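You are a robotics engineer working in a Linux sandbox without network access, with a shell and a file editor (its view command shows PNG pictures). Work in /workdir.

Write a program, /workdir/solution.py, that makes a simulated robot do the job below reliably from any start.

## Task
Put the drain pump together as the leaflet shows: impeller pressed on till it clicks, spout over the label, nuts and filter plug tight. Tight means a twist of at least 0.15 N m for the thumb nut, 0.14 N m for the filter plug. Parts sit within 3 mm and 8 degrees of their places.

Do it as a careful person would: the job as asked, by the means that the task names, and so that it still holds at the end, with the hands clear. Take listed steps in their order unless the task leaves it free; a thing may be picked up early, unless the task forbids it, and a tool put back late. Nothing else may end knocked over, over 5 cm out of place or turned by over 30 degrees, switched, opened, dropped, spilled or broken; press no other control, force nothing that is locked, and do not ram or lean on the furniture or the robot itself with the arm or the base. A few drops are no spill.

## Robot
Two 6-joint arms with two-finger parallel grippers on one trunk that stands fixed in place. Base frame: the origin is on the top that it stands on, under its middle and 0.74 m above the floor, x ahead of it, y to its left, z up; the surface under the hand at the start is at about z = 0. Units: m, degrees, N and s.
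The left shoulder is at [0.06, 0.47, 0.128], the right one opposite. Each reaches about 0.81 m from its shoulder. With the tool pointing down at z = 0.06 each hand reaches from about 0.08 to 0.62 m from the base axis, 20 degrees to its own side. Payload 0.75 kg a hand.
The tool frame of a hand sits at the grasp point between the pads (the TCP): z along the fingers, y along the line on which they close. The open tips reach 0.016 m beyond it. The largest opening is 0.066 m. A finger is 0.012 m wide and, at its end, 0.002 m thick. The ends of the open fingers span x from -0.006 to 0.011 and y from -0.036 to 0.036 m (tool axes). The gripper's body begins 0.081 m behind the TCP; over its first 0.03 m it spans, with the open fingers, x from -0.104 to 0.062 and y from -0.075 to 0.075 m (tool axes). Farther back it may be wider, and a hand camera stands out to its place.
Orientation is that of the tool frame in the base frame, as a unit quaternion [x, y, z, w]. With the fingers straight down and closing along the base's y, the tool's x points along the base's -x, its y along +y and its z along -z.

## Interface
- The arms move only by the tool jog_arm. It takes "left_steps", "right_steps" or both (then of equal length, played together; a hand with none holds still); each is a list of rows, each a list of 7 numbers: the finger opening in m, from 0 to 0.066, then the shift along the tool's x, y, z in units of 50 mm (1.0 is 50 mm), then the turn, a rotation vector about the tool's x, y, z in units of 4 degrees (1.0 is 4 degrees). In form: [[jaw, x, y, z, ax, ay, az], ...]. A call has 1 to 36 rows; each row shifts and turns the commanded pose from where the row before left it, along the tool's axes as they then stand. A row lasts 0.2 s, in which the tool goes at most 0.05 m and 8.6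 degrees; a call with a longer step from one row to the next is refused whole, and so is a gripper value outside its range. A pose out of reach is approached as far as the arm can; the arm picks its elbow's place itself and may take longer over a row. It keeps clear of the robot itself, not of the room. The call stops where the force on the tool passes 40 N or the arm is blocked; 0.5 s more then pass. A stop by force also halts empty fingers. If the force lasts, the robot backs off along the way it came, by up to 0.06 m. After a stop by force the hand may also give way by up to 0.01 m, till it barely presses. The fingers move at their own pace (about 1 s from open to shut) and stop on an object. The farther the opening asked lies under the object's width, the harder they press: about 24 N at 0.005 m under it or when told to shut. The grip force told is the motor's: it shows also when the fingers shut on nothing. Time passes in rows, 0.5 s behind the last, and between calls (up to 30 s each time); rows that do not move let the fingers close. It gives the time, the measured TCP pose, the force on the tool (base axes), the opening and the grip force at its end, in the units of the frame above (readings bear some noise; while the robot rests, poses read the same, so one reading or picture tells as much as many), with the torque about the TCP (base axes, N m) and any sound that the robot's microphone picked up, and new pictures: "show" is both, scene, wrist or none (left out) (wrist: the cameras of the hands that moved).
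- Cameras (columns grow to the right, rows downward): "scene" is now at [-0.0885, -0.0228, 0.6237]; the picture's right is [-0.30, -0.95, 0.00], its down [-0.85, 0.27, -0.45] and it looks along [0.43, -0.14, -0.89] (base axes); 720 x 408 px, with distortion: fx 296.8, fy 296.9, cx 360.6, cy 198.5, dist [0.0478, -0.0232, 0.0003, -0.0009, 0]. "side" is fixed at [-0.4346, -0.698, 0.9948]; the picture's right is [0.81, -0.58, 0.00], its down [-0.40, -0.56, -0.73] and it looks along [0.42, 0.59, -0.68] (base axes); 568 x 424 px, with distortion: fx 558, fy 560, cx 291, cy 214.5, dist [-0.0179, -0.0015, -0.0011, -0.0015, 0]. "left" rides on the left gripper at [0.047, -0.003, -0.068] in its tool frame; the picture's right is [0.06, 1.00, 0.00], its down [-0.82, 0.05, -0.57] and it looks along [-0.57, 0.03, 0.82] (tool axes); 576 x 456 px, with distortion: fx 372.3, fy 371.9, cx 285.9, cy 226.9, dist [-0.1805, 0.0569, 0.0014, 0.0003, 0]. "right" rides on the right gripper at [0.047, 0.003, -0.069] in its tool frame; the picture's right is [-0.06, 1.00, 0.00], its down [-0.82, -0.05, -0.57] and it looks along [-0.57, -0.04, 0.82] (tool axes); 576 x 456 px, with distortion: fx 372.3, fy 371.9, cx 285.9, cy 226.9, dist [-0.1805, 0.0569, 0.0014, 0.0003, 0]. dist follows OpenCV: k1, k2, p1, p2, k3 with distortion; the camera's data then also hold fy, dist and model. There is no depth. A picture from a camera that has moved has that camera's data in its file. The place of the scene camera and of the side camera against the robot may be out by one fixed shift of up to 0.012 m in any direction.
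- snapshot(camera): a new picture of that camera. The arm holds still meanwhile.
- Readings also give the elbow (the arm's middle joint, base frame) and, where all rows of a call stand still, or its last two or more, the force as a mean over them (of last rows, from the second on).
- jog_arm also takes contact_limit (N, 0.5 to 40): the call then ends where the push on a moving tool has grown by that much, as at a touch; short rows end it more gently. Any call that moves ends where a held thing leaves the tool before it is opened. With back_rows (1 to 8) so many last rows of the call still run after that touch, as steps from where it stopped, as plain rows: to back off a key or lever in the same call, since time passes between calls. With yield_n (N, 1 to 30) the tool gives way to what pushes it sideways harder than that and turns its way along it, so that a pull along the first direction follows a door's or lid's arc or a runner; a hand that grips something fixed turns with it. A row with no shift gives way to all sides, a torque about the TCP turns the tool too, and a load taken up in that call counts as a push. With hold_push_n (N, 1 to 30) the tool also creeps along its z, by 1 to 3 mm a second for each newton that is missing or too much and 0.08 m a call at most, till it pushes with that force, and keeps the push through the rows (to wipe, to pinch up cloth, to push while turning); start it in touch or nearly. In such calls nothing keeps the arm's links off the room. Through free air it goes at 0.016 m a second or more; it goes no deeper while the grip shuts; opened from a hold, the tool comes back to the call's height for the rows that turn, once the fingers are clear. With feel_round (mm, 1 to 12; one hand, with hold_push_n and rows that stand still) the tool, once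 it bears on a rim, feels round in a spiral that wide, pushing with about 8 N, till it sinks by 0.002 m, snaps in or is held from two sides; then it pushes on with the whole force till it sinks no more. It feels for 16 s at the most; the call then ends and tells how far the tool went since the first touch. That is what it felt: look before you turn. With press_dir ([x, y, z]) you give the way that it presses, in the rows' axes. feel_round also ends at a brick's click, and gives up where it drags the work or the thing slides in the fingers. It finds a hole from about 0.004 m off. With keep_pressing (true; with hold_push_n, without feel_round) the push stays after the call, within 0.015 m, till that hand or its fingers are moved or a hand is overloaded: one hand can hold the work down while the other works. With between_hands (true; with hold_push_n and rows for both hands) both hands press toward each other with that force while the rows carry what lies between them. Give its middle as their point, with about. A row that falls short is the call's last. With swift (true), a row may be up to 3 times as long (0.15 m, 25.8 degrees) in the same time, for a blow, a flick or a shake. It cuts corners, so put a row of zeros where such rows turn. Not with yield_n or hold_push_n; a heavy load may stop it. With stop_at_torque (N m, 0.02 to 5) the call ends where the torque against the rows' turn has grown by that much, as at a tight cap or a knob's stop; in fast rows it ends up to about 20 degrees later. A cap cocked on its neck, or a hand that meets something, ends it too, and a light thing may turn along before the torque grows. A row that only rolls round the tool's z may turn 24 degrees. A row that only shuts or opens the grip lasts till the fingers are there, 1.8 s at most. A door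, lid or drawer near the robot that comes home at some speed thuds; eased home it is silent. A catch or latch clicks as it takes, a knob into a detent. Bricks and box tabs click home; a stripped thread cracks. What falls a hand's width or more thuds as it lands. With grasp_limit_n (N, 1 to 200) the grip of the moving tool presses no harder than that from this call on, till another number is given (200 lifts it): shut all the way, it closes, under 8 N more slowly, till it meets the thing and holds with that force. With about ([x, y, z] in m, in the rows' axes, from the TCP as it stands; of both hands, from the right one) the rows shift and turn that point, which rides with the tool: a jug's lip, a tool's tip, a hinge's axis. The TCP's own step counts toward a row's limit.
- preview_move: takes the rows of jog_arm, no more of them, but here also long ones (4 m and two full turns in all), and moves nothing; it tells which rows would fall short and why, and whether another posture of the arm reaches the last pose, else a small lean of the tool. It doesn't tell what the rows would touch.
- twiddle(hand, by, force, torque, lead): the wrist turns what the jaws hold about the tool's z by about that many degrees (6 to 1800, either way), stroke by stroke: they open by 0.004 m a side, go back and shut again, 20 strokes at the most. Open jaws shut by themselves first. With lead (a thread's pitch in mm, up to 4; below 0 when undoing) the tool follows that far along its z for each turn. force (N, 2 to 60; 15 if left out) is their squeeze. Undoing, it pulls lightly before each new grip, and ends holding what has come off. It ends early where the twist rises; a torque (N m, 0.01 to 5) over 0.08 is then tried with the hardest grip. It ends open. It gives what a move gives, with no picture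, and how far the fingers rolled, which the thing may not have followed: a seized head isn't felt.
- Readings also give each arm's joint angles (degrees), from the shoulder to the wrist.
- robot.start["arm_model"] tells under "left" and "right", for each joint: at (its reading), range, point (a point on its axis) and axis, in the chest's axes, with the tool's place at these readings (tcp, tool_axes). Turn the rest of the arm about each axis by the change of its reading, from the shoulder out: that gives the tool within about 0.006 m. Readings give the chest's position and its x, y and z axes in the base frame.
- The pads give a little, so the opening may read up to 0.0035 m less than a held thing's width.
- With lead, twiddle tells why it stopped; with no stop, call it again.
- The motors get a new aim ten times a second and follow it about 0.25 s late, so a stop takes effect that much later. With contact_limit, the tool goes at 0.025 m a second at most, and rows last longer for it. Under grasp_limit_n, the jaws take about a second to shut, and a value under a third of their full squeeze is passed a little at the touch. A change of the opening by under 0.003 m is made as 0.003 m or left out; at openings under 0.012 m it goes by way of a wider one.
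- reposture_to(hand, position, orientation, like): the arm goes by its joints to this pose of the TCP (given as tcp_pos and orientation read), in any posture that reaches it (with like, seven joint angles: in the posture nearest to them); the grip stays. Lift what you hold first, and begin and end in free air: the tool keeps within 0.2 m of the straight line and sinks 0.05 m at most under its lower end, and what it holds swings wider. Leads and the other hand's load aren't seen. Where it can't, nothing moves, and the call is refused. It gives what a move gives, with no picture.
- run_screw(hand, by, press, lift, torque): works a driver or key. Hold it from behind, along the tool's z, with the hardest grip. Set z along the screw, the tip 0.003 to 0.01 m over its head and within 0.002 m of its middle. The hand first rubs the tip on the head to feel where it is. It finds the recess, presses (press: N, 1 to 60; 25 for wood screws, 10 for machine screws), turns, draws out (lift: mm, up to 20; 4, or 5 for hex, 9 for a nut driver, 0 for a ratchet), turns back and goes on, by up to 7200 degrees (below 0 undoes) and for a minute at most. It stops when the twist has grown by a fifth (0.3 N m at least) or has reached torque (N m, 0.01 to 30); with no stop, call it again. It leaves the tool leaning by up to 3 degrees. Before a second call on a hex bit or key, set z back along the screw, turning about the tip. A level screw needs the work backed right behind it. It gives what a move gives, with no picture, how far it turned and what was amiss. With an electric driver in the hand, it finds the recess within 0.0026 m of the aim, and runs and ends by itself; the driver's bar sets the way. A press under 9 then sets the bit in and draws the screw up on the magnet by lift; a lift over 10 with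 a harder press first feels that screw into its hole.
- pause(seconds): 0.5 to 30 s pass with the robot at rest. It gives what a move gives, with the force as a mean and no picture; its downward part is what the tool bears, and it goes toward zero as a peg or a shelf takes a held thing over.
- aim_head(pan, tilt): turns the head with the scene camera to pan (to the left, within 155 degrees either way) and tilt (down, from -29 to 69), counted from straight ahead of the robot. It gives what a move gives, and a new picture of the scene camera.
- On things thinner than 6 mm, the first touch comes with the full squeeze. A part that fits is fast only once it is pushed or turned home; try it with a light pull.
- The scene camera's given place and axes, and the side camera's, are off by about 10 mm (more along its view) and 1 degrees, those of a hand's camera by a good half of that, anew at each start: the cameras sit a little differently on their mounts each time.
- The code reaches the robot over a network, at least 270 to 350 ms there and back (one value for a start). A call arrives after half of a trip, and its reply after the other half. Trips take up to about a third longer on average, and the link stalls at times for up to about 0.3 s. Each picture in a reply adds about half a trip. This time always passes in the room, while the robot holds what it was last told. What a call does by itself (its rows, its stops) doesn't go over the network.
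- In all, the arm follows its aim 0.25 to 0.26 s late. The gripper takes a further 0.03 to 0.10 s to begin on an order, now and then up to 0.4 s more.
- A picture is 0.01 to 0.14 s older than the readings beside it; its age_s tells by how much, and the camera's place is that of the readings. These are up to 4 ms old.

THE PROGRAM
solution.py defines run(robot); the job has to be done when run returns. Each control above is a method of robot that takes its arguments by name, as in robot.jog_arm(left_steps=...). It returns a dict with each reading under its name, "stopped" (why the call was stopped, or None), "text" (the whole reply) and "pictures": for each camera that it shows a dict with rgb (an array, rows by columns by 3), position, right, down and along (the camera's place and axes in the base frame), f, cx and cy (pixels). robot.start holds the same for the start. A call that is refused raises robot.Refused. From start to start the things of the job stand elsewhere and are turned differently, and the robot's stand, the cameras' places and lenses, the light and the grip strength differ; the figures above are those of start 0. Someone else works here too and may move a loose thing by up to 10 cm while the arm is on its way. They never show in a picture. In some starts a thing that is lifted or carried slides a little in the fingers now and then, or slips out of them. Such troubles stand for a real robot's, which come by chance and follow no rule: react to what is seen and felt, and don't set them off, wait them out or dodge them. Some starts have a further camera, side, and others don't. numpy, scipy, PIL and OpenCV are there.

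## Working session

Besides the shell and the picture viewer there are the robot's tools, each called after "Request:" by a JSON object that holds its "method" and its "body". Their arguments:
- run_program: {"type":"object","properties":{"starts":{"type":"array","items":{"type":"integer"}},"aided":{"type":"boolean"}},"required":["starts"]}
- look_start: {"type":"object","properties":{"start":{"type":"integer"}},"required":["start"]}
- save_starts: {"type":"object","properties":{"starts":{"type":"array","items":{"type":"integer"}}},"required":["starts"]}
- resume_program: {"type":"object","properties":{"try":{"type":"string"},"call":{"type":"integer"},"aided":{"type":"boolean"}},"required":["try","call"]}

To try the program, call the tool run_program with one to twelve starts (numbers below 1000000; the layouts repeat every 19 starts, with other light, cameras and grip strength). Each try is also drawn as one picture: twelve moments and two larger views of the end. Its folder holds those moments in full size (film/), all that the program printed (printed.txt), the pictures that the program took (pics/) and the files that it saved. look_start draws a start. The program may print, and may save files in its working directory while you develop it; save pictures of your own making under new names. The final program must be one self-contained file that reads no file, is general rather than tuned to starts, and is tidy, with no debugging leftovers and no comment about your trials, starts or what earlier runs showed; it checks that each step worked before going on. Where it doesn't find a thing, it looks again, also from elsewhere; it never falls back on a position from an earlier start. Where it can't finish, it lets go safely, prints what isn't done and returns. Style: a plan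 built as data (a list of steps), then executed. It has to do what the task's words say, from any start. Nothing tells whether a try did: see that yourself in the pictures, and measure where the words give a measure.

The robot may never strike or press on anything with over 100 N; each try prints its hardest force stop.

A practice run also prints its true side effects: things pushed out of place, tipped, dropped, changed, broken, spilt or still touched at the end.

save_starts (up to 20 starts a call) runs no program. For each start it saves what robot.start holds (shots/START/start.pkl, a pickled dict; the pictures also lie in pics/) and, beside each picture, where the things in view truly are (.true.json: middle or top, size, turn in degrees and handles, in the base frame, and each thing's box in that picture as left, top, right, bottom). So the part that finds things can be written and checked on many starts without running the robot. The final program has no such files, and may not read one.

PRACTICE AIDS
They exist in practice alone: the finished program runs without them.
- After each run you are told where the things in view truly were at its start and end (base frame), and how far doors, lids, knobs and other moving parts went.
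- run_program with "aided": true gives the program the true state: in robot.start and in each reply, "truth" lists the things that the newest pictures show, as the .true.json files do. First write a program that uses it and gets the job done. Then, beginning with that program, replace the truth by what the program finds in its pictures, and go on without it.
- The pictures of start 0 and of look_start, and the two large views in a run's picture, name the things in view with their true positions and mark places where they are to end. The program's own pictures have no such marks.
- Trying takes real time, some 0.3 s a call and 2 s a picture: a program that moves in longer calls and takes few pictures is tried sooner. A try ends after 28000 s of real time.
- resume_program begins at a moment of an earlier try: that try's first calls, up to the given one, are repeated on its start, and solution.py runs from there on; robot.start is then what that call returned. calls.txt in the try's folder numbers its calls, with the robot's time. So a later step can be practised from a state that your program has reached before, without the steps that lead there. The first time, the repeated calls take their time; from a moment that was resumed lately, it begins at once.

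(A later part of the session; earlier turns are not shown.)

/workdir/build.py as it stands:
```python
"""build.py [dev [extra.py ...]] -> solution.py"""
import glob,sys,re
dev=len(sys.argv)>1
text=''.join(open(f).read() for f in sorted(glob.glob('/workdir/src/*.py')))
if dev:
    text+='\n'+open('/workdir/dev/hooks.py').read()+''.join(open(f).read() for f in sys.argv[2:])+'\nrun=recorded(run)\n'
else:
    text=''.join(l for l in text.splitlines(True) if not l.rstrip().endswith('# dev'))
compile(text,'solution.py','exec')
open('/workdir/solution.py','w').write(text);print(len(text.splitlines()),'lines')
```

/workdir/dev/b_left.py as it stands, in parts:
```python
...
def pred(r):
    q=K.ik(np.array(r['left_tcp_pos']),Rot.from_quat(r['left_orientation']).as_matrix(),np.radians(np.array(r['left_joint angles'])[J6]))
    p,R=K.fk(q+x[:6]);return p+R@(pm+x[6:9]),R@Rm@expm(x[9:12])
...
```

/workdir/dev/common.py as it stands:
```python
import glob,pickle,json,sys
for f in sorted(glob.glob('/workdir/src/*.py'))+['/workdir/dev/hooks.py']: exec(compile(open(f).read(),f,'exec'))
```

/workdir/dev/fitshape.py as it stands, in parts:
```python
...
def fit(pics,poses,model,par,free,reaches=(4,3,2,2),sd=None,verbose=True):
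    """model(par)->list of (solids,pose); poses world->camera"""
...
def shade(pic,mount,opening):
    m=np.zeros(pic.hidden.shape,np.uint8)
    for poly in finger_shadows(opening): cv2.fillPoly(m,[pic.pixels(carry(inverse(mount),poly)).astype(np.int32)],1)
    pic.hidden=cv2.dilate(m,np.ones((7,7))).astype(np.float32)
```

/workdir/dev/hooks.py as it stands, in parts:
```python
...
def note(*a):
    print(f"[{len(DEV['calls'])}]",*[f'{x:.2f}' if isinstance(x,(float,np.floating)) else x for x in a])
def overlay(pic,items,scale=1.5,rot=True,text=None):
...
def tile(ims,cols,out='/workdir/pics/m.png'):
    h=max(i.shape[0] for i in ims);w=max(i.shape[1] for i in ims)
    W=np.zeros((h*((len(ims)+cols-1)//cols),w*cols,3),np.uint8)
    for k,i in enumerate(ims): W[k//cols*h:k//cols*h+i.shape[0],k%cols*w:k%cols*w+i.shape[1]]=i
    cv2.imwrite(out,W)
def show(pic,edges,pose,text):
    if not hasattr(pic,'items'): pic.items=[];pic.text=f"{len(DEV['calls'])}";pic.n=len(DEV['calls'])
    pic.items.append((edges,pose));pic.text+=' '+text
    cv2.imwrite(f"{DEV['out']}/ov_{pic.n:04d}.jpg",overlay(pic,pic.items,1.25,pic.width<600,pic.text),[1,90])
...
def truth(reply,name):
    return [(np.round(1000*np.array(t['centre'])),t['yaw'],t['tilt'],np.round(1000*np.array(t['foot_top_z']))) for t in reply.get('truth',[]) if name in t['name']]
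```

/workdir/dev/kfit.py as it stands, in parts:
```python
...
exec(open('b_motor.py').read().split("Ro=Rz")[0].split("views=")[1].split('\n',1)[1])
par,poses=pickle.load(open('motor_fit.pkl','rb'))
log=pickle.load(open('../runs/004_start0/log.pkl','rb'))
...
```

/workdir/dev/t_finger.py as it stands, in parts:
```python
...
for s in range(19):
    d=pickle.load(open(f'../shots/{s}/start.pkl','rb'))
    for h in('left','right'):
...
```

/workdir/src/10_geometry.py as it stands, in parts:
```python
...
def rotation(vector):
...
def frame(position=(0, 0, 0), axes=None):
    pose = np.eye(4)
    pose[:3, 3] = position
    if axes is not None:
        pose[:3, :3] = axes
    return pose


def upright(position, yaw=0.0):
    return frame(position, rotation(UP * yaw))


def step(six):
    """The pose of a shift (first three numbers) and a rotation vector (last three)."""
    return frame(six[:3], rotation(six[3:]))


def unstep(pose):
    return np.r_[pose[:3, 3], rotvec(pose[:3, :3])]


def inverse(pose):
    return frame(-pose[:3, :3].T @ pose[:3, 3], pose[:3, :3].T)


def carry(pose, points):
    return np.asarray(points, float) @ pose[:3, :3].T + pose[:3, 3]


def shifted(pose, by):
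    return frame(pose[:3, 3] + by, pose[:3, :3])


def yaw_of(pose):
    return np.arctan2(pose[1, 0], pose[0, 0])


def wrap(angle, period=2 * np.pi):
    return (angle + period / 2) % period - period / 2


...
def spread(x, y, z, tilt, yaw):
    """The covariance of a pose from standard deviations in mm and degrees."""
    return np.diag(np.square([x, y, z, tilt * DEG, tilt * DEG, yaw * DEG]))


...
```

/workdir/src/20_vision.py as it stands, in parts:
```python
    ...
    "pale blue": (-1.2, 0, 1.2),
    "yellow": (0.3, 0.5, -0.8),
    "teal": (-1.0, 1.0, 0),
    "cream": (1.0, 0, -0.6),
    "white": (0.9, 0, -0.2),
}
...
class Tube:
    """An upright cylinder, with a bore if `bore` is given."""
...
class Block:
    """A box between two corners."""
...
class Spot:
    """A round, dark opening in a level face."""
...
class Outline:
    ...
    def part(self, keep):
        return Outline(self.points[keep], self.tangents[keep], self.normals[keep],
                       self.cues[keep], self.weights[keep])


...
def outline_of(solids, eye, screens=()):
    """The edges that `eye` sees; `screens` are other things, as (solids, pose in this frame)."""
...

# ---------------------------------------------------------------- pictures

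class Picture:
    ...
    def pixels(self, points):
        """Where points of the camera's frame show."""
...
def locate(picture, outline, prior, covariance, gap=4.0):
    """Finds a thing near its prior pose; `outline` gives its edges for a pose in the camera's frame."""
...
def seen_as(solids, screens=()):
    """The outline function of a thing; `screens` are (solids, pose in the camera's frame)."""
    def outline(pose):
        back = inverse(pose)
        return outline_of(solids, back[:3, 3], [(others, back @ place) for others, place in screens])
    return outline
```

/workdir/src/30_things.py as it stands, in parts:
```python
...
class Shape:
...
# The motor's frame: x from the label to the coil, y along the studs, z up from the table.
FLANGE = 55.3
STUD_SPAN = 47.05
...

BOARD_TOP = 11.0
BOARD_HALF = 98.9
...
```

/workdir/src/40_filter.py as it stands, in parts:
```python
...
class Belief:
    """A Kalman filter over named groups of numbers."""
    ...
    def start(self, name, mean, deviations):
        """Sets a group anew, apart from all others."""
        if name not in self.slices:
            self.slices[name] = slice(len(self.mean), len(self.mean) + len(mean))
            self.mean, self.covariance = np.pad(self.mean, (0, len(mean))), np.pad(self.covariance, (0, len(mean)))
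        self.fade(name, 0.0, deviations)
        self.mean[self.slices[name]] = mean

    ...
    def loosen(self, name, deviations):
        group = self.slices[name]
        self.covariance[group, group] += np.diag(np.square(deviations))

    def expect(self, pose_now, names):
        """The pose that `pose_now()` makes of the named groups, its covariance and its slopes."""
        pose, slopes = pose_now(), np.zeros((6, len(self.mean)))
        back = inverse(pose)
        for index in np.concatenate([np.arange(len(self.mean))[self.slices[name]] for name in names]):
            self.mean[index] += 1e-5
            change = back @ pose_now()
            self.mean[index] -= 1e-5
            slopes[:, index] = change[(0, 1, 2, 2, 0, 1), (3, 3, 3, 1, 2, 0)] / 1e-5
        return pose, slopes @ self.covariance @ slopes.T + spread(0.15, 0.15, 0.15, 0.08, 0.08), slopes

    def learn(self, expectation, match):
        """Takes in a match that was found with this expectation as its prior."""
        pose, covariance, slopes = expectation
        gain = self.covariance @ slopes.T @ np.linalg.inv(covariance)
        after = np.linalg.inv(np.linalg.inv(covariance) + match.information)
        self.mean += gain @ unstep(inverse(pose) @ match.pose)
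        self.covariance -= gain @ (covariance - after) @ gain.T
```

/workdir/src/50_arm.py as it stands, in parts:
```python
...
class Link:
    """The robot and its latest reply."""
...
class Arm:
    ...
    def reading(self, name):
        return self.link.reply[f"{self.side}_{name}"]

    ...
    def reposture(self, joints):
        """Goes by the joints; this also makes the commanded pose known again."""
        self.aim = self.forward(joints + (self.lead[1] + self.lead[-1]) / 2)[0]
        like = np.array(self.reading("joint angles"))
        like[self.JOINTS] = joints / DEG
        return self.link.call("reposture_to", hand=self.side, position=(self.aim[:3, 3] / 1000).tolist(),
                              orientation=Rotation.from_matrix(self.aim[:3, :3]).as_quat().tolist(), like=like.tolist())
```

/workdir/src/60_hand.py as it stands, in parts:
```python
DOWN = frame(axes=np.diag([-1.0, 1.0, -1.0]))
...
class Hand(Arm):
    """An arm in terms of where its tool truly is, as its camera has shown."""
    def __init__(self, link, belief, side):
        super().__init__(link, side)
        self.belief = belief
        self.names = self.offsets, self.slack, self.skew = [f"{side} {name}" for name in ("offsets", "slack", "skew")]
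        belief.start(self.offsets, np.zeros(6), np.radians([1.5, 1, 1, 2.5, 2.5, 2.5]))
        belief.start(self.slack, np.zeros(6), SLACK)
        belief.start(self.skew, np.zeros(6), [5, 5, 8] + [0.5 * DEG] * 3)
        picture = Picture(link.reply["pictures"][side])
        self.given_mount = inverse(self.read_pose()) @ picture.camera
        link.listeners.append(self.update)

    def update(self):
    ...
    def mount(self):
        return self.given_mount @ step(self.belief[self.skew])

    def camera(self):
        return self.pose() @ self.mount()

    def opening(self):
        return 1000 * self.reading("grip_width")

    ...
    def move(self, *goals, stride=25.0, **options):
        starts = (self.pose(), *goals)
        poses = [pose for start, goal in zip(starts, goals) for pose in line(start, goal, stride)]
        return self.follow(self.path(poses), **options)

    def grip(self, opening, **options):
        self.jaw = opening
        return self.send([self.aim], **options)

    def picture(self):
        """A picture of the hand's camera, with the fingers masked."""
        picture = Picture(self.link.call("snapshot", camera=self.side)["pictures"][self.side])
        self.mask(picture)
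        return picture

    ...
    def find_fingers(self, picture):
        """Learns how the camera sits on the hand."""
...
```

```bash
cd /workdir && python3 - <<'E'
s=open('src/40_filter.py').read()
s=s.replace('''    def expect(self, pose_now, names):
        """The pose that `pose_now()` makes of the named groups, its covariance and its slopes."""''','''    def expect(self, pose_now, names, radius):
        """What a camera should see of a thing of this radius: the pose that `pose_now()` makes of the
        named groups, its covariance with what blurred edges add, and its slopes."""''')
s=s.replace('''        return pose, slopes @ self.covariance @ slopes.T + spread(0.15, 0.15, 0.15, 0.08, 0.08), slopes
''','''        blur = 0.0008 * np.linalg.norm(pose[:3, 3])
        noise = spread(blur, blur, blur, blur / radius / DEG, blur / radius / DEG)
        noise[:3, :3] += np.outer(back[:3, 3], back[:3, 3]) * (blur / radius) ** 2
        return pose, slopes @ self.covariance @ slopes.T + noise, slopes
''')
open('src/40_filter.py','w').write(s)
s=open('src/60_hand.py').read()
s=s.replace("[self.skew])\n","[self.skew], 60)\n")
open('src/60_hand.py','w').write(s)
s=open('src/20_vision.py').read()
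s+='''

def sweep(picture, camera, shape, centre, reach, height, gap, count=4):
    """Tries a shape upright all over a level area; gives its best poses there, best first."""
    back, found = inverse(camera), []
    cell = max(2 * shape.radius, 40)
    ticks = np.arange(-np.ceil(reach / cell), np.ceil(reach / cell) + 1) * cell
    for x, y in ((x, y) for x in ticks for y in ticks if np.hypot(x, y) < reach + cell / 2):
        middle = np.array([centre[0] + x, centre[1] + y, 0.0])
        seen = carry(back, middle)
        aside = np.abs(picture.pixels(seen) - picture.centre) - picture.focal * cell / max(seen[2], 1)
        if seen[2] < 60 or (aside > picture.centre).any():
            continue
        pitch = 1.3 * gap * np.linalg.norm(seen) / picture.focal[0]
        steps = np.arange(-cell / 2, cell / 2, pitch)
        spots = np.array([middle + (a, b, 0) for a in steps for b in steps])
        spots[:, 2] = height(spots)
        for yaw in np.arange(0, shape.period or 1e-6, min(1.4 * pitch / shape.radius, 20 * DEG)):
            poses = np.tile(upright((0, 0, 0), yaw), (len(spots), 1, 1))
            poses[:, :3, 3] = spots
            edges = outline_of(shape.solids, carry(inverse(upright(spots.mean(0), yaw)), camera[:3, 3]))
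            scores = picture.scores(edges.part(slice(None, None, len(edges.points) // 90 + 1)), back @ poses, gap)
            found += [(scores[k], poses[k]) for k in np.argsort(-scores)[:2]]
    best = []
    for _, pose in sorted(found, key=lambda entry: -entry[0]):
        if len(best) < count and all(np.linalg.norm((pose - other)[:3, 3]) > 0.7 * shape.radius for other in best):
            best.append(pose)
    return best
'''
open('src/20_vision.py','w').write(s)
E
cd dev && cat > t_scene.py <<'E'
from common import *
ims=[]
for s in range(19):
    d=pickle.load(open(f'../shots/{s}/start.pkl','rb'));pic=Picture(d['pictures']['scene']);back=inverse(pic.camera);items=[];t=time.time()
    T={t['name']:t for t in json.load(open(f'../shots/{s}/pics/000_scene.true.json'))['things']};out=[]
    for shape,n in((BOARD,2),(MOTOR,1)):
        ms=[locate(pic,seen_as(shape.solids),back@p,spread(10,10,10,1.2,6),3) for p in sweep(pic,pic.camera,shape,(230,0),400,lambda s:0,5,5)]
        ms.sort(key=lambda m:-m.score);out.append([round(m.score,2) for m in ms])
        for m in ms[:n]:
            w=pic.camera@m.pose;e=min((w[:3,3]-[1000*t['centre'][0],1000*t['centre'][1],0] for k,t in T.items() if 'board' in k or 'motor' in k),key=np.linalg.norm)
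            out.append(np.r_[e,wrap(yaw_of(w),np.pi/2)/DEG].round().astype(int).tolist());items.append((seen_as(shape.solids)(m.pose),m.pose))
    print(s,str(out).replace('np.float64',''),T['pump motor']['yaw']+90,round(time.time()-t,1))
E
python3 t_scene.py
```

```text
0 [[(0.86), (0.82), (0.43), (0.22), (0.18)], [12, -1, 1, -1], [6, -3, 2, -1], [(0.38), (0.36), (0.34), (0.29), (0.24)], [151, -15, 4, -18]] -11.0 5.9
1 [[(0.91), (0.85), (0.44), (0.37), (0.31)], [-27, -3, 3, 0], [-23, -4, 9, -1], [(0.52), (0.36), (0.33), (0.32), (0.23)], [-25, -4, 2, -10]] -11.0 5.3
2 [[(0.91), (0.86), (0.45), (0.37), (0.36)], [7, 14, 4, 1], [13, 13, 6, -6], [(0.36), (0.25), (0.24), (0.24), (0.2)], [152, -22, -3, -17]] -4.0 5.2
3 [[(0.88), (0.81), (0.43), (0.32), (0.29)], [12, -25, -3, -1], [6, -24, 9, 0], [(0.4), (0.38), (0.37), (0.3), (0.23)], [361, -77, 3, 3]] 20.0 7.1
4 [[(0.82), (0.82), (0.42), (0.27), (0.27)], [4, -13, -3, -2], [15, -13, -10, -1], [(0.3), (0.29), (0.28), (0.23), (0.2)], [-24, -1, 2, 18]] 18.0 7.5
5 [[(0.86), (0.81), (0.48), (0.45), (0.31)], [2, 6, 12, 4], [8, 2, 16, 1], [(0.4), (0.36), (0.35), (0.3), (0.2)], [388, -102, 11, 5]] -7.0 5.3
6 [[(0.89), (0.83), (0.47), (0.43), (0.27)], [-2, 6, -17, 1], [4, 5, -10, -2], [(0.32), (0.32), (0.32), (0.25), (0.25)], [126, -29, -3, -13]] 7.0 5.4
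7 [[(0.9), (0.78), (0.47), (0.39), (0.23)], [10, -10, -3, 0], [7, -11, -3, 4], [(0.39), (0.35), (0.32), (0.3), (0.19)], [151, -10, 7, 11]] -6.0 5.7
8 [[(0.89), (0.79), (0.44), (0.2), (0.2)], [-4, -3, 5, 3], [-7, -4, 11, 4], [(0.31), (0.3), (0.28), (0.26), (0.18)], [46, 49, 2, 27]] 10.0 7.2
9 [[(0.89), (0.86), (0.48), (0.39), (0.18)], [-5, 20, -6, 1], [2, 19, -13, 1], [(0.36), (0.28), (0.23), (0.2), (0.17)], [154, -7, -8, -10]] -16.0 5.4
10 [[(0.91), (0.83), (0.44), (0.38), (0.25)], [3, -10, 8, 0], [1, -11, 9, -2], [(0.34), (0.29), (0.28), (0.28), (0.26)], [171, -5, -4, 38]] -17.0 5.8
11 [[(0.89), (0.82), (0.51), (0.24), (0.17)], [29, 1, 11, 1], [33, 0, 17, 1], [(0.39), (0.37), (0.3), (0.3), (0.26)], [233, -18, -9, 19]] -10.0 5.2
12 [[(0.87), (0.85), (0.46), (0.35), (0.21)], [21, -12, 4, 1], [26, -14, 11, 3], [(0.58), (0.36), (0.35), (0.28), (0.22)], [25, -12, 3, 20]] 19.0 5.2
13 [[(0.91), (0.83), (0.44), (0.37), (0.31)], [3, -4, 6, 0], [1, -5, 8, 0], [(0.35), (0.35), (0.29), (0.26), (0.2)], [439, -80, 4, -8]] 10.0 5.9
14 [[(0.87), (0.84), (0.43), (0.31), (0.17)], [20, 3, -2, 0], [24, 5, -6, -4], [(0.38), (0.33), (0.29), (0.22), (0.21)], [480, -74, -9, 10]] -2.0 6.6
15 [[(0.87), (0.87), (0.38), (0.32), (0.27)], [-15, -8, -15, 0], [-12, -9, -4, -2], [(0.31), (0.27), (0.26), (0.26), (0.23)], [125, -37, -10, -38]] 11.0 5.2
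16 [[(0.91), (0.79), (0.42), (0.31), (0.23)], [-8, 23, 6, -1], [0, 21, 1, 1], [(0.37), (0.35), (0.32), (0.29), (0.28)], [371, -64, -8, -20]] 7.0 6.0
17 [[(0.82), (0.81), (0.4), (0.34), (0.29)], [-24, 5, 11, -1], [-24, 7, 6, 0], [(0.4), (0.35), (0.34), (0.3), (0.29)], [116, 18, 13, 15]] -12.0 6.8
18 [[(0.91), (0.84), (0.45), (0.45), (0.19)], [0, 0, 9, -3], [-1, -2, 7, -10], [(0.38), (0.35), (0.25), (0.25), (0.24)], [429, -80, 3, -9]] 1.0 5.8
```

```bash
cd /workdir/dev && cat > v2.py <<'E'
from common import *
ims=[]
for s in range(0,18):
    d=pickle.load(open(f'../shots/{s}/start.pkl','rb'))
    T={t['name']:t for t in json.load(open(f'../shots/{s}/pics/000_scene.true.json'))['things']};b=T['pump motor']['box'];c=((b[0]+b[2])//2,(b[1]+b[3])//2)
    ims.append(cv2.resize(d['pictures']['scene']['rgb'][c[1]-40:c[1]+40,c[0]-48:c[0]+48,::-1],None,fx=3,fy=3,interpolation=cv2.INTER_CUBIC))
tile(ims,6)
log=pickle.load(open('../runs/004_start0/log.pkl','rb'))
ims=[l[3]['pictures']['left']['rgb'][::-1,::-1,::-1].copy() for l in log if l[0]=='motor']
tile([ims[i] for i in (0,1,3,5,9,10)],3,'/workdir/pics/m2.png')
E
python3 v2.py
```

```text
(no output)
```

View /workdir/pics/m.png

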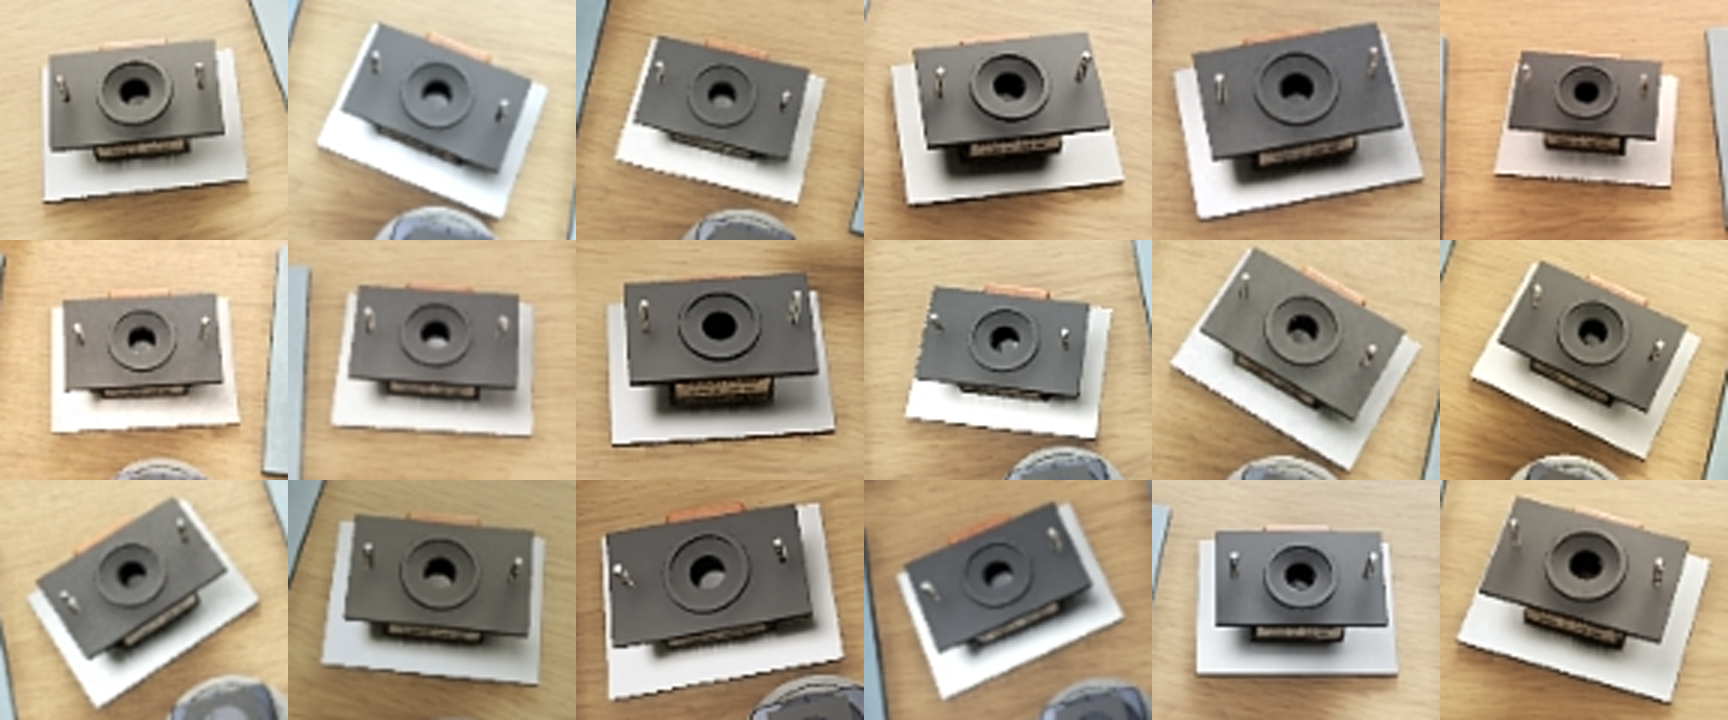

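View /workdir/pics/m2.png

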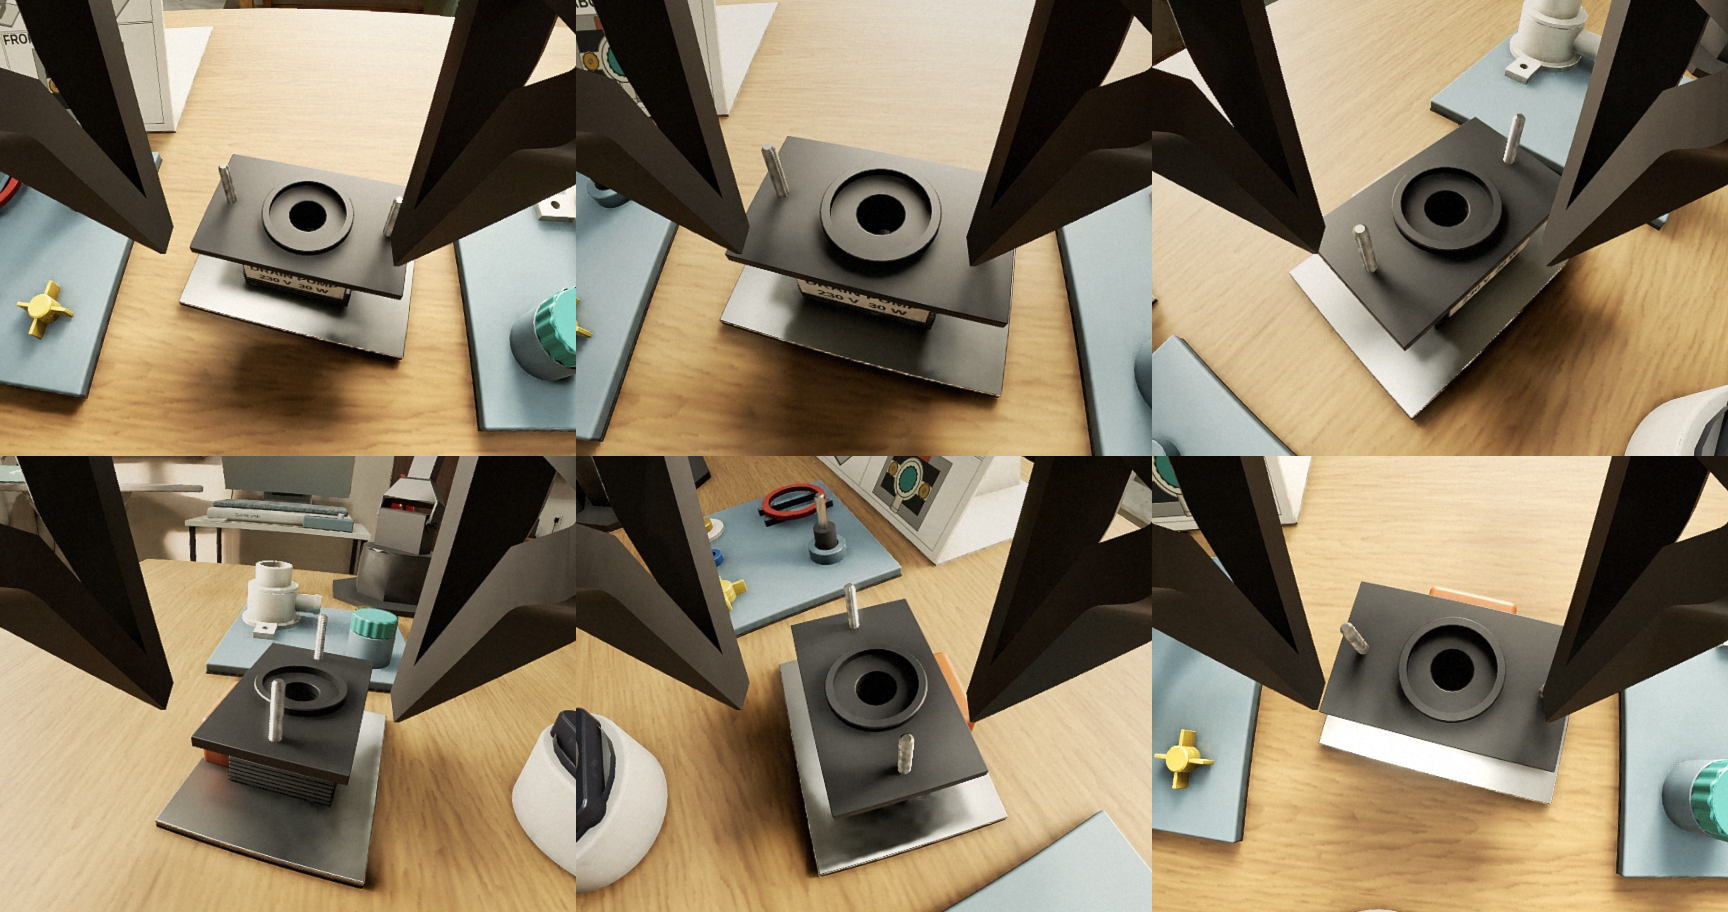

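```bash
cd /workdir && python3 - <<'E'
s=open('src/20_vision.py').read()
s=s.replace('''    "cream": (1.0, 0, -0.6),
''','''    "grey": (-0.8, 0, 0.8),
    "orange": (1.2, -1.2, 0),
''')
s=s.replace('''            scores = picture.scores(edges.part(slice(None, None, len(edges.points) // 90 + 1)), back @ poses, gap)
''','''            telling = np.flatnonzero(edges.cues.any(1))
            scores = picture.scores(edges.part(telling[::len(telling) // 80 + 1]), back @ poses, gap)
''')
open('src/20_vision.py','w').write(s)
s=open('src/30_things.py').read()
s=s.replace('"cream"','"yellow"')
open('src/30_things.py','w').write(s)
E
cd dev && cat > b_motor2.py <<'E'
from fitshape import *
log=pickle.load(open('../runs/004_start0/log.pkl','rb'))
_,ps=pickle.load(open('motor_fit.pkl','rb'))
rs=[l[3] for l in log if l[0]=='motor'];pics=[Picture(r['pictures']['left']) for r in rs]
poses=[frame(t*1000,R)@upright((0,0,0),np.pi/2) for R,t in ps]
for p,r in zip(pics,rs):
    tool=frame(1000*np.array(r['left_tcp_pos']),Rotation.from_quat(r['left_orientation']).as_matrix())
    shade(p,shifted(inverse(tool)@p.camera,(15.5,-3.9,-7)),66)
def model(P):
    return [([Block((-P['a'],-P['b'],P['zb']),(P['a'],P['b'],P['z']),'dark'),Tube(P['ro'],P['z'],P['zs'],'any',bore=P['ri']),Spot(P['rb'],P['z']),
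      Tube(P['rs'],P['z'],P['st'],'light',at=(0,P['s'])),Tube(P['rs'],P['z'],P['st'],'light',at=(0,-P['s'])),Block((-P['ba'],-P['bb'],0),(P['ba'],P['bb'],4),'grey',pitch=7.01),
      Block((P['c0'],-P['cy'],P['cz0']),(P['c1'],P['cy'],P['cz1']),'orange'),Block((-P['kx'],-P['ky'],4),(P['c0'],P['ky'],P['zb']),'dark',weight=.3)],np.eye(4))]
par=dict(a=37,b=60.1,zb=49.6,z=55.3,ro=26,ri=22.2,zs=60,rb=10.75,rs=3,st=86,s=47.05,ba=55,bb=75,c0=26,c1=48,cy=24,cz0=12,cz1=44,kx=28,ky=32)
par={k:v+.0137 for k,v in par.items()}
par,poses,edges=fit(pics,poses,model,par,[k for k in par if k not in('s','st')],reaches=(8,6,4,3,2,2),sd=[.3,.3,.3,.003,.003,.003])
tile([overlay(pics[i],[(edges(par,poses[i]),poses[i])],1.5)[100:680,100:760] for i in (1,4,5,6,9,10)],3)
E
python3 b_motor2.py
```

```text
{'a': '37.14~0.01', 'b': '60.33~0.02', 'zb': '48.77~0.04', 'z': '54.42~0.03', 'ro': '26.12~0.01', 'ri': '22.46~0.01', 'zs': '58.99~0.03', 'rb': '10.78~0.02', 'rs': '2.28~0.02', 'ba': '55.06~0.02', 'bb': '74.90~0.03', 'c0': '29.96~0.30', 'c1': '49.92~0.09', 'cy': '25.81~0.10', 'cz0': '6.33~0.18', 'cz1': '36.46~0.19', 'kx': '32.00~0.06', 'ky': '33.45~0.08'}
```

View /workdir/pics/m.png

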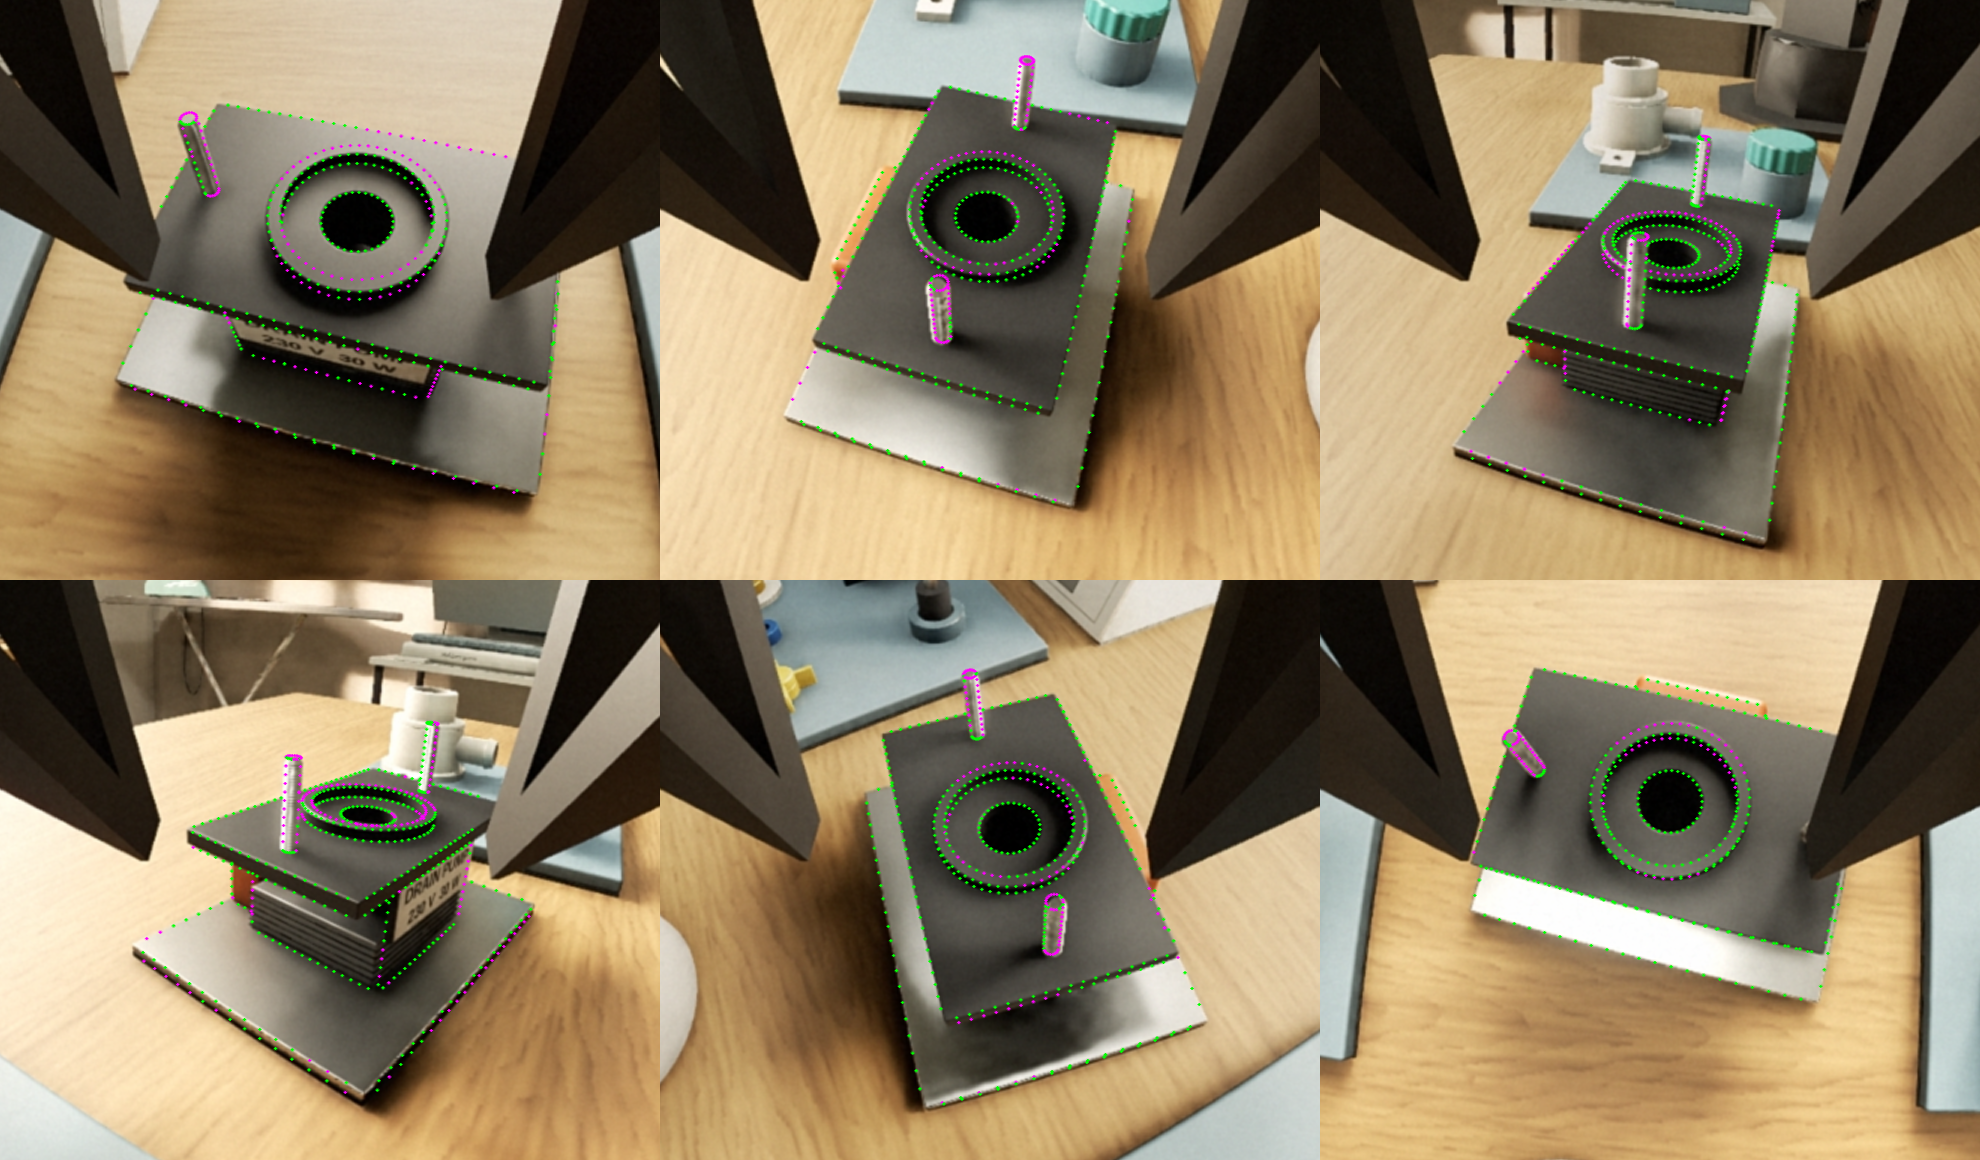

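```bash
cd /workdir && python3 - <<'E'
import re
s=open('src/30_things.py').read()
a=s.index('FLANGE = 55.3');b=s.index('BOARD_TOP = 11.0')
s=s[:a]+'''FLANGE = 55.0
SPIGOT_TOP = 59.6
STUD_SPAN = 47.0
STUD_TOP = 87.0
COIL = Block((30, -25.8, 7), (50, 25.8, 37), "orange", pitch=2.5, weight=0.5)
MOTOR = Shape([
    Block((-37.1, -60.2, 49.3), (37.1, 60.2, FLANGE), "dark"),
    Tube(26.08, FLANGE, SPIGOT_TOP, "any", bore=22.35, weight=0.7),
    Spot(10.77, FLANGE),
    Tube(3.0, FLANGE, STUD_TOP - 1, "any", at=(0, STUD_SPAN), weight=0.2),
    Tube(3.0, FLANGE, STUD_TOP - 1, "any", at=(0, -STUD_SPAN), weight=0.2),
    Block((-55, -74.9, 0.3), (55, 74.9, 4.3), "grey", pitch=5, weight=0.5),
    Block((-32, -33.4, 4), (30, 33.4, 49.3), "any", weight=0),
    COIL,
], STUD_TOP, 70, 360 * DEG)

'''+s[b:]
open('src/30_things.py','w').write(s)
E
cd dev && sed -i 's/for shape,n in((BOARD,2),(MOTOR,1))/for shape,n in((MOTOR,1),)/; s/lambda s:0,5,5/lambda s:0,3,5/;s/wrap(yaw_of(w),np.pi\/2)/yaw_of(w)/' t_scene.py && python3 t_scene.py
```

```text
0 [[(0.72), (0.33), (0.3), (0.28), (0.25)], [10, -2, -1, -11]] -11.0 13.6
1 [[(0.65), (0.34), (0.31), (0.31), (0.24)], [-25, -4, 3, -10]] -11.0 12.1
2 [[(0.66), (0.34), (0.27), (0.25), (0.22)], [11, 14, 2, -3]] -4.0 11.8
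3 [[(0.73), (0.38), (0.35), (0.35), (0.26)], [14, -24, -2, 19]] 20.0 15.2
4 [[(0.71), (0.32), (0.31), (0.31), (0.27)], [12, -13, -11, 17]] 18.0 17.1
5 [[(0.71), (0.37), (0.31), (0.28), (0.24)], [6, 4, 12, -6]] -7.0 11.8
6 [[(0.66), (0.32), (0.31), (0.24), (0.23)], [3, 7, -18, 8]] 7.0 12.3
7 [[(0.65), (0.32), (0.31), (0.3), (0.19)], [11, -11, -7, -6]] -6.0 13.9
8 [[(0.75), (0.3), (0.28), (0.27), (0.25)], [-1, -3, 3, 10]] 10.0 17.3
9 [[(0.67), (0.35), (0.35), (0.31), (0.24)], [-1, 19, -10, -15]] -16.0 12.3
10 [[(0.68), (0.33), (0.32), (0.26), (0.24)], [4, -10, 5, -17]] -17.0 13.4
11 [[(0.7), (0.36), (0.29), (0.23), (0.18)], [33, 0, 10, -10]] -10.0 12.3
12 [[(0.69), (0.25), (0.24), (0.23), (0.23)], [25, -12, 3, 20]] 19.0 11.8
13 [[(0.67), (0.39), (0.29), (0.21), (0.19)], [4, -5, 2, 10]] 10.0 14.3
14 [[(0.68), (0.28), (0.26), (0.24), (0.18)], [24, 6, -9, -2]] -2.0 15.7
15 [[(0.65), (0.34), (0.29), (0.23), (0.19)], [-12, -8, -13, 12]] 11.0 12.6
16 [[(0.74), (0.37), (0.29), (0.28), (0.22)], [-3, 22, 2, 8]] 7.0 13.7
17 [[(0.74), (0.36), (0.35), (0.3), (0.3)], [-22, 5, 5, -11]] -12.0 16.1
18 [[(0.69), (0.36), (0.32), (0.29), (0.29)], [1, -1, 3, 1]] 1.0 13.7
```

```bash
cd /workdir && python3 - <<'E'
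s=open('src/60_hand.py').read()
s=s.replace('''        link.listeners.append(self.update)
''','''        self.slip, self.load, self.hold = f"{side} slip", None, np.eye(4)
        link.listeners.append(self.update)
''')
s=s.replace('''    def opening(self):
''','''    def held(self):
        """The pose of the load in the tool's frame."""
        return self.hold @ step(self.belief[self.slip])

    def vantage(self, point, distance, yaw=0.0, lean=0.0):
        """The pose from which the camera faces a point; a lean makes it look more steeply down."""
        pose = upright((0, 0, 0), yaw) @ frame(axes=rotation((0, lean, 0))) @ DOWN
        return shifted(pose, point - carry(pose @ self.given_mount, (0, 0, distance)))

    def opening(self):
''')
open('src/60_hand.py','w').write(s)
E
cat > src/70_bench.py <<'E'


# ---------------------------------------------------------------- finding things

class Thing:
    def __init__(self, belief, name, shape, board=None):
        self.belief, self.name, self.shape, self.board = belief, name, shape, board
        self.known = self.fitted = False

    def put(self, pose, across, up, yaw):
        """Sets where the thing stands, and how unsure that is in mm and degrees."""
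        self.belief.start(self.name, [*pose[:3, 3], yaw_of(pose)], [across, across, up, yaw * DEG])
        self.known = True

    def doubt(self, across, up, yaw):
        self.belief.loosen(self.name, [across, across, up, yaw * DEG])

    def pose(self):
        return upright(self.place(), self.belief[self.name][3])

    def place(self):
        return self.belief[self.name][:3].copy()


class Bench:
    """The things of the job, and what the cameras tell of them."""

    def __init__(self, link, belief):
        self.link, self.belief = link, belief
        self.motor = Thing(belief, "motor", MOTOR)
        self.boards = {side: Thing(belief, f"{side} board", BOARD) for side in ("left", "right")}
        self.parts = {}

    def things(self):
        return [thing for thing in (self.motor, *self.parts.values()) if thing.known]

    def survey(self, picture):
        """Finds the boards and the motor in a picture of the scene camera."""
        def best(shape, centre, reach, gap, least):
            back = inverse(picture.camera)
            matches = [locate(picture, seen_as(shape.solids), back @ pose, spread(10, 10, 10, 1.2, 6), 3)
                       for pose in sweep(picture, picture.camera, shape, centre, reach, lambda spots: 0, gap)]
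            note("survey", [round(match.score, 2) for match in matches])  # dev
            poses = [picture.camera @ match.pose for match in sorted(matches, key=lambda match: -match.score)
                     if match.score > least]
            return [upright(pose[:3, 3] * (1, 1, 0), yaw_of(pose)) for pose in poses]

        boards = best(BOARD, (250, 0), 450, 5, 0.6)[:2]
        if len(boards) < 2:
            return False
        middle = (boards[0] + boards[1])[:2, 3] / 2
        motors = best(MOTOR, middle, 100, 3, 0.48) or best(MOTOR, middle, 350, 3, 0.48)
        if not motors:
            return False
        self.motor.put(motors[0], 15, 0.3, 2)
        for board, pose in zip(self.boards.values(), sorted(boards, key=lambda pose: -pose[1, 3])):
            board.put(upright(pose[:3, 3], wrap(yaw_of(pose), BOARD.period)), 15, 0.3, 2)
        return True

    def screens(self, hand, thing):
        """What may hide a thing from the hand's camera."""
        back = inverse(hand.camera())
        near = [(other.shape.solids, back @ other.pose()) for other in self.things() if other is not thing
                and np.linalg.norm(other.place() - thing.place()) < other.shape.radius + thing.shape.radius + 50]
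        if hand.load:
            near.append((hand.load.shape.solids, inverse(hand.mount()) @ hand.held()))
        return near

    def observe(self, hand, picture, thing, least=0.45):
        """Looks for a thing where it is expected, and learns from it if it is there."""
        expectation = self.belief.expect(lambda: inverse(hand.camera()) @ thing.pose(), [*hand.names, thing.name],
                                         thing.shape.radius)
        outline = seen_as(thing.shape.solids, self.screens(hand, thing))
        match = locate(picture, outline, *expectation[:2])
        good = match.quality > least and match.seen > 0.2
        show(picture, outline(match.pose), match.pose, f"{thing.name} {match.quality:.2f}")  # dev
        note("see", thing.name, "q", match.quality, "seen", match.seen, "d", unstep(inverse(expectation[0]) @ match.pose) / [1, 1, 1, DEG, DEG, DEG], "" if good else "MISSED")  # dev
        if good:
            self.belief.learn(expectation, match)
        return good

    def observe_load(self, hand, picture, least=0.4):
        """Sees how the load sits in the fingers."""
        shape = hand.load.shape
        expectation = self.belief.expect(lambda: inverse(hand.mount()) @ hand.held(), [hand.skew, hand.slip],
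                                         shape.radius)
        match = locate(picture, seen_as(shape.solids), *expectation[:2])
        good = match.quality > least
        show(picture, seen_as(shape.solids)(match.pose), match.pose, f"held {match.quality:.2f}")  # dev
        if good:
            self.belief.learn(expectation, match)
        note("held", hand.load.name, "q", match.quality, "seen", match.seen, "slip", self.belief[hand.slip] / [1, 1, 1, DEG, DEG, DEG], "" if good else "MISSED")  # dev
        return good

    def ground(self, spots):
        """The height of the table or board at these spots."""
        on_board = sum((np.abs(carry(inverse(board.pose()), spots)[..., :2]) < BOARD_HALF).all(-1)
                       for board in self.boards.values())
        return BOARD_TOP * (on_board > 0)

    def search(self, hand, picture, part, centre, reach, least=0.5):
        """Looks for a part all over an area."""
        camera, shape = hand.camera(), part.shape
        lift = np.mean(shape.rests)
        taken = [other for other in self.things() if other is not part and other.shape is shape]
        matches = [locate(picture, seen_as(shape.solids), inverse(camera) @ pose,
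                          spread(3, 3, 1 + lift, 0.7, 8 if shape.period else 0.1), 3)
                   for pose in sweep(picture, camera, shape, centre, reach, lambda spots: self.ground(spots) + lift, 3)
                   if all(np.linalg.norm(pose[:3, 3] - other.place()) > shape.radius for other in taken)]
        note("search", part.name, [(round(m.score, 2), round(m.seen, 2), (camera @ m.pose)[:3, 3].round()) for m in matches])  # dev
        match = max(matches, key=lambda match: match.score, default=None)
        if match is None or match.score < least:
            return False
        pose = camera @ match.pose
        part.put(upright((*pose[:2, 3], self.ground(pose[:3, 3]) + lift), yaw_of(pose)), 6, 0.5 + lift,
                 8 if shape.period else 0.1)
        return self.observe(hand, picture, part)
E
cat > dev/e1.py <<'E'

def run(robot):
    link,belief=Link(robot),Belief()
    H={s:Hand(link,belief,s) for s in('left','right')};bench=Bench(link,belief)
    for h in H.values(): h.find_fingers(Picture(robot.start['pictures'][h.side]))
    print(bench.survey(Picture(robot.start['pictures']['scene'])),bench.motor.place())
    for s,h in H.items():
        park=shifted(DOWN,(230,340 if s=='left' else -340,220))
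        h.move(shifted(DOWN,(*park[:2,3],max(220,h.pose()[2,3]))),park,learn=False)
        r=h.reposture(h.joints);note('rep',r['t'],h.pose()[:3,3]);r=h.reposture(h.joints);note('rep',r['t'],h.pose()[:3,3])
    h=H['left'];M=bench.motor;Bd=bench.boards['left']
    for name,shape in(('rotor',ROTOR),('plate',PLATE),('seal',SEAL),('impeller',IMPELLER),('gasket',GASKET)): bench.parts[name]=Thing(belief,name,shape,Bd)
    for yaw,lean,d in((-60,15,220),(-90,0,180),(-20,25,180)):
        h.move(h.vantage(M.place()+(0,0,55),d,yaw*DEG,lean*DEG));p=h.picture();h.find_fingers(p);bench.observe(h,p,M)
    note(belief[h.offsets]/DEG,M.place(),truth(link.reply,'motor'))
    h.move(h.vantage(Bd.place()+(0,0,11),260,0,15*DEG));p=h.picture();bench.observe(h,p,Bd)
    for part in bench.parts.values():
        t=time.time();ok=bench.search(h,p,part,Bd.place(),140);note(ok,part.known and part.place(),truth(link.reply,part.name),time.time()-t)
    def at(pose,tipz,yaw=0): return upright(pose[:3,3]+(0,0,tipz+TIP),yaw)@DOWN@frame((-PAD,0,0))
    def settle(goal,tol=.4):
        for i in range(4):
            h.move(goal,stride=5);e=(h.pose()-goal)[:3,3];note('settle',e)
            if np.hypot(*e[:2])<tol and abs(e[2])<1.5: break
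    def pick(part,tipz,width,yaw=0,force=200):
        h.jaw=min(66,width+30)
        for up in(60,part.shape.height-tipz+8):
            h.move(at(part.pose(),tipz+max(up,part.shape.height-tipz+8),yaw));p=h.picture();bench.observe(h,p,Bd)
            if not bench.observe(h,p,part): bench.search(h,p,part,part.place(),120)
        settle(at(part.pose(),tipz+3,yaw));p=h.picture();bench.observe(h,p,Bd);bench.observe(h,p,part)
        settle(at(part.pose(),tipz,yaw))
        r=h.grip(0,grasp_limit_n=force);note('grip',h.opening(),h.reading('gripper_force'),r['t'])
        h.hold=inverse(h.pose())@part.pose();note('hold',h.hold[:3,3]);h.hold[1,3]=0;h.load=part;part.known=False
        belief.start(h.slip,np.zeros(6),[1,1,1,1.5*DEG,1.5*DEG,1*DEG])
        bench.observe_load(h,h.picture())
        h.move(shifted(h.pose(),(0,0,25)),stride=6);h.move(shifted(h.pose(),(0,0,60)));note(h.opening(),truth(link.reply,part.name))
        belief.loosen(h.slip,[.5,.5,.5,DEG,DEG,DEG]);bench.observe_load(h,h.picture());note(truth(link.reply,part.name),(h.pose()@h.held())[:3,3])
    def over(z,yaw):
        T=upright(M.place()+(0,0,z))@inverse(h.held())
        return upright(M.place()+(0,0,z),wrap(yaw+np.pi-yaw_of(T)))@inverse(h.held())
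    def place(part,rim,seat,width):
        yaw=yaw_of(M.pose())
        h.move(shifted(h.pose(),(0,0,max(0,110-(h.pose()@h.held())[2,3]))),over(110,yaw))
        for up in(15,3):
            settle(over(rim+up,yaw),1.5 if up>5 else .4);p=h.picture();M.doubt(.3,0,.2);bench.observe(h,p,M);bench.observe_load(h,p)
            note('rel',(h.pose()@h.held())[:3,3]-M.place(),truth(link.reply,part.name),truth(link.reply,'motor'))
        settle(over(rim+2,yaw))
        h.move(over(seat,yaw),stride=2,learn=False);p=h.picture();bench.observe(h,p,M);belief.loosen(h.slip,[.5,.5,.5,DEG,DEG,DEG]);bench.observe_load(h,p)
        note('rel',(h.pose()@h.held())[:3,3]-M.place(),truth(link.reply,part.name),truth(link.reply,'motor'))
        part.put(h.pose()@h.held(),1,3,1);h.load=None
        h.grip(width+14);h.move(shifted(h.pose(),(0,0,50)),stride=10,learn=False);h.grip(66);p=h.picture();bench.observe(h,p,M);bench.observe(h,p,part)
        note('end',part.place()-M.place(),truth(link.reply,part.name),truth(link.reply,'motor'))
    P=bench.parts
    pick(P['rotor'],36,8);place(P['rotor'],55,24,8)
    pick(P['plate'],6,21);place(P['plate'],P['rotor'].place()[2]+60,53,21)
    pick(P['seal'],2,19,force=10);place(P['seal'],P['rotor'].place()[2]+60,62,19)
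E
python3 build.py dev dev/e1.py
```

```text
1012 lines
```

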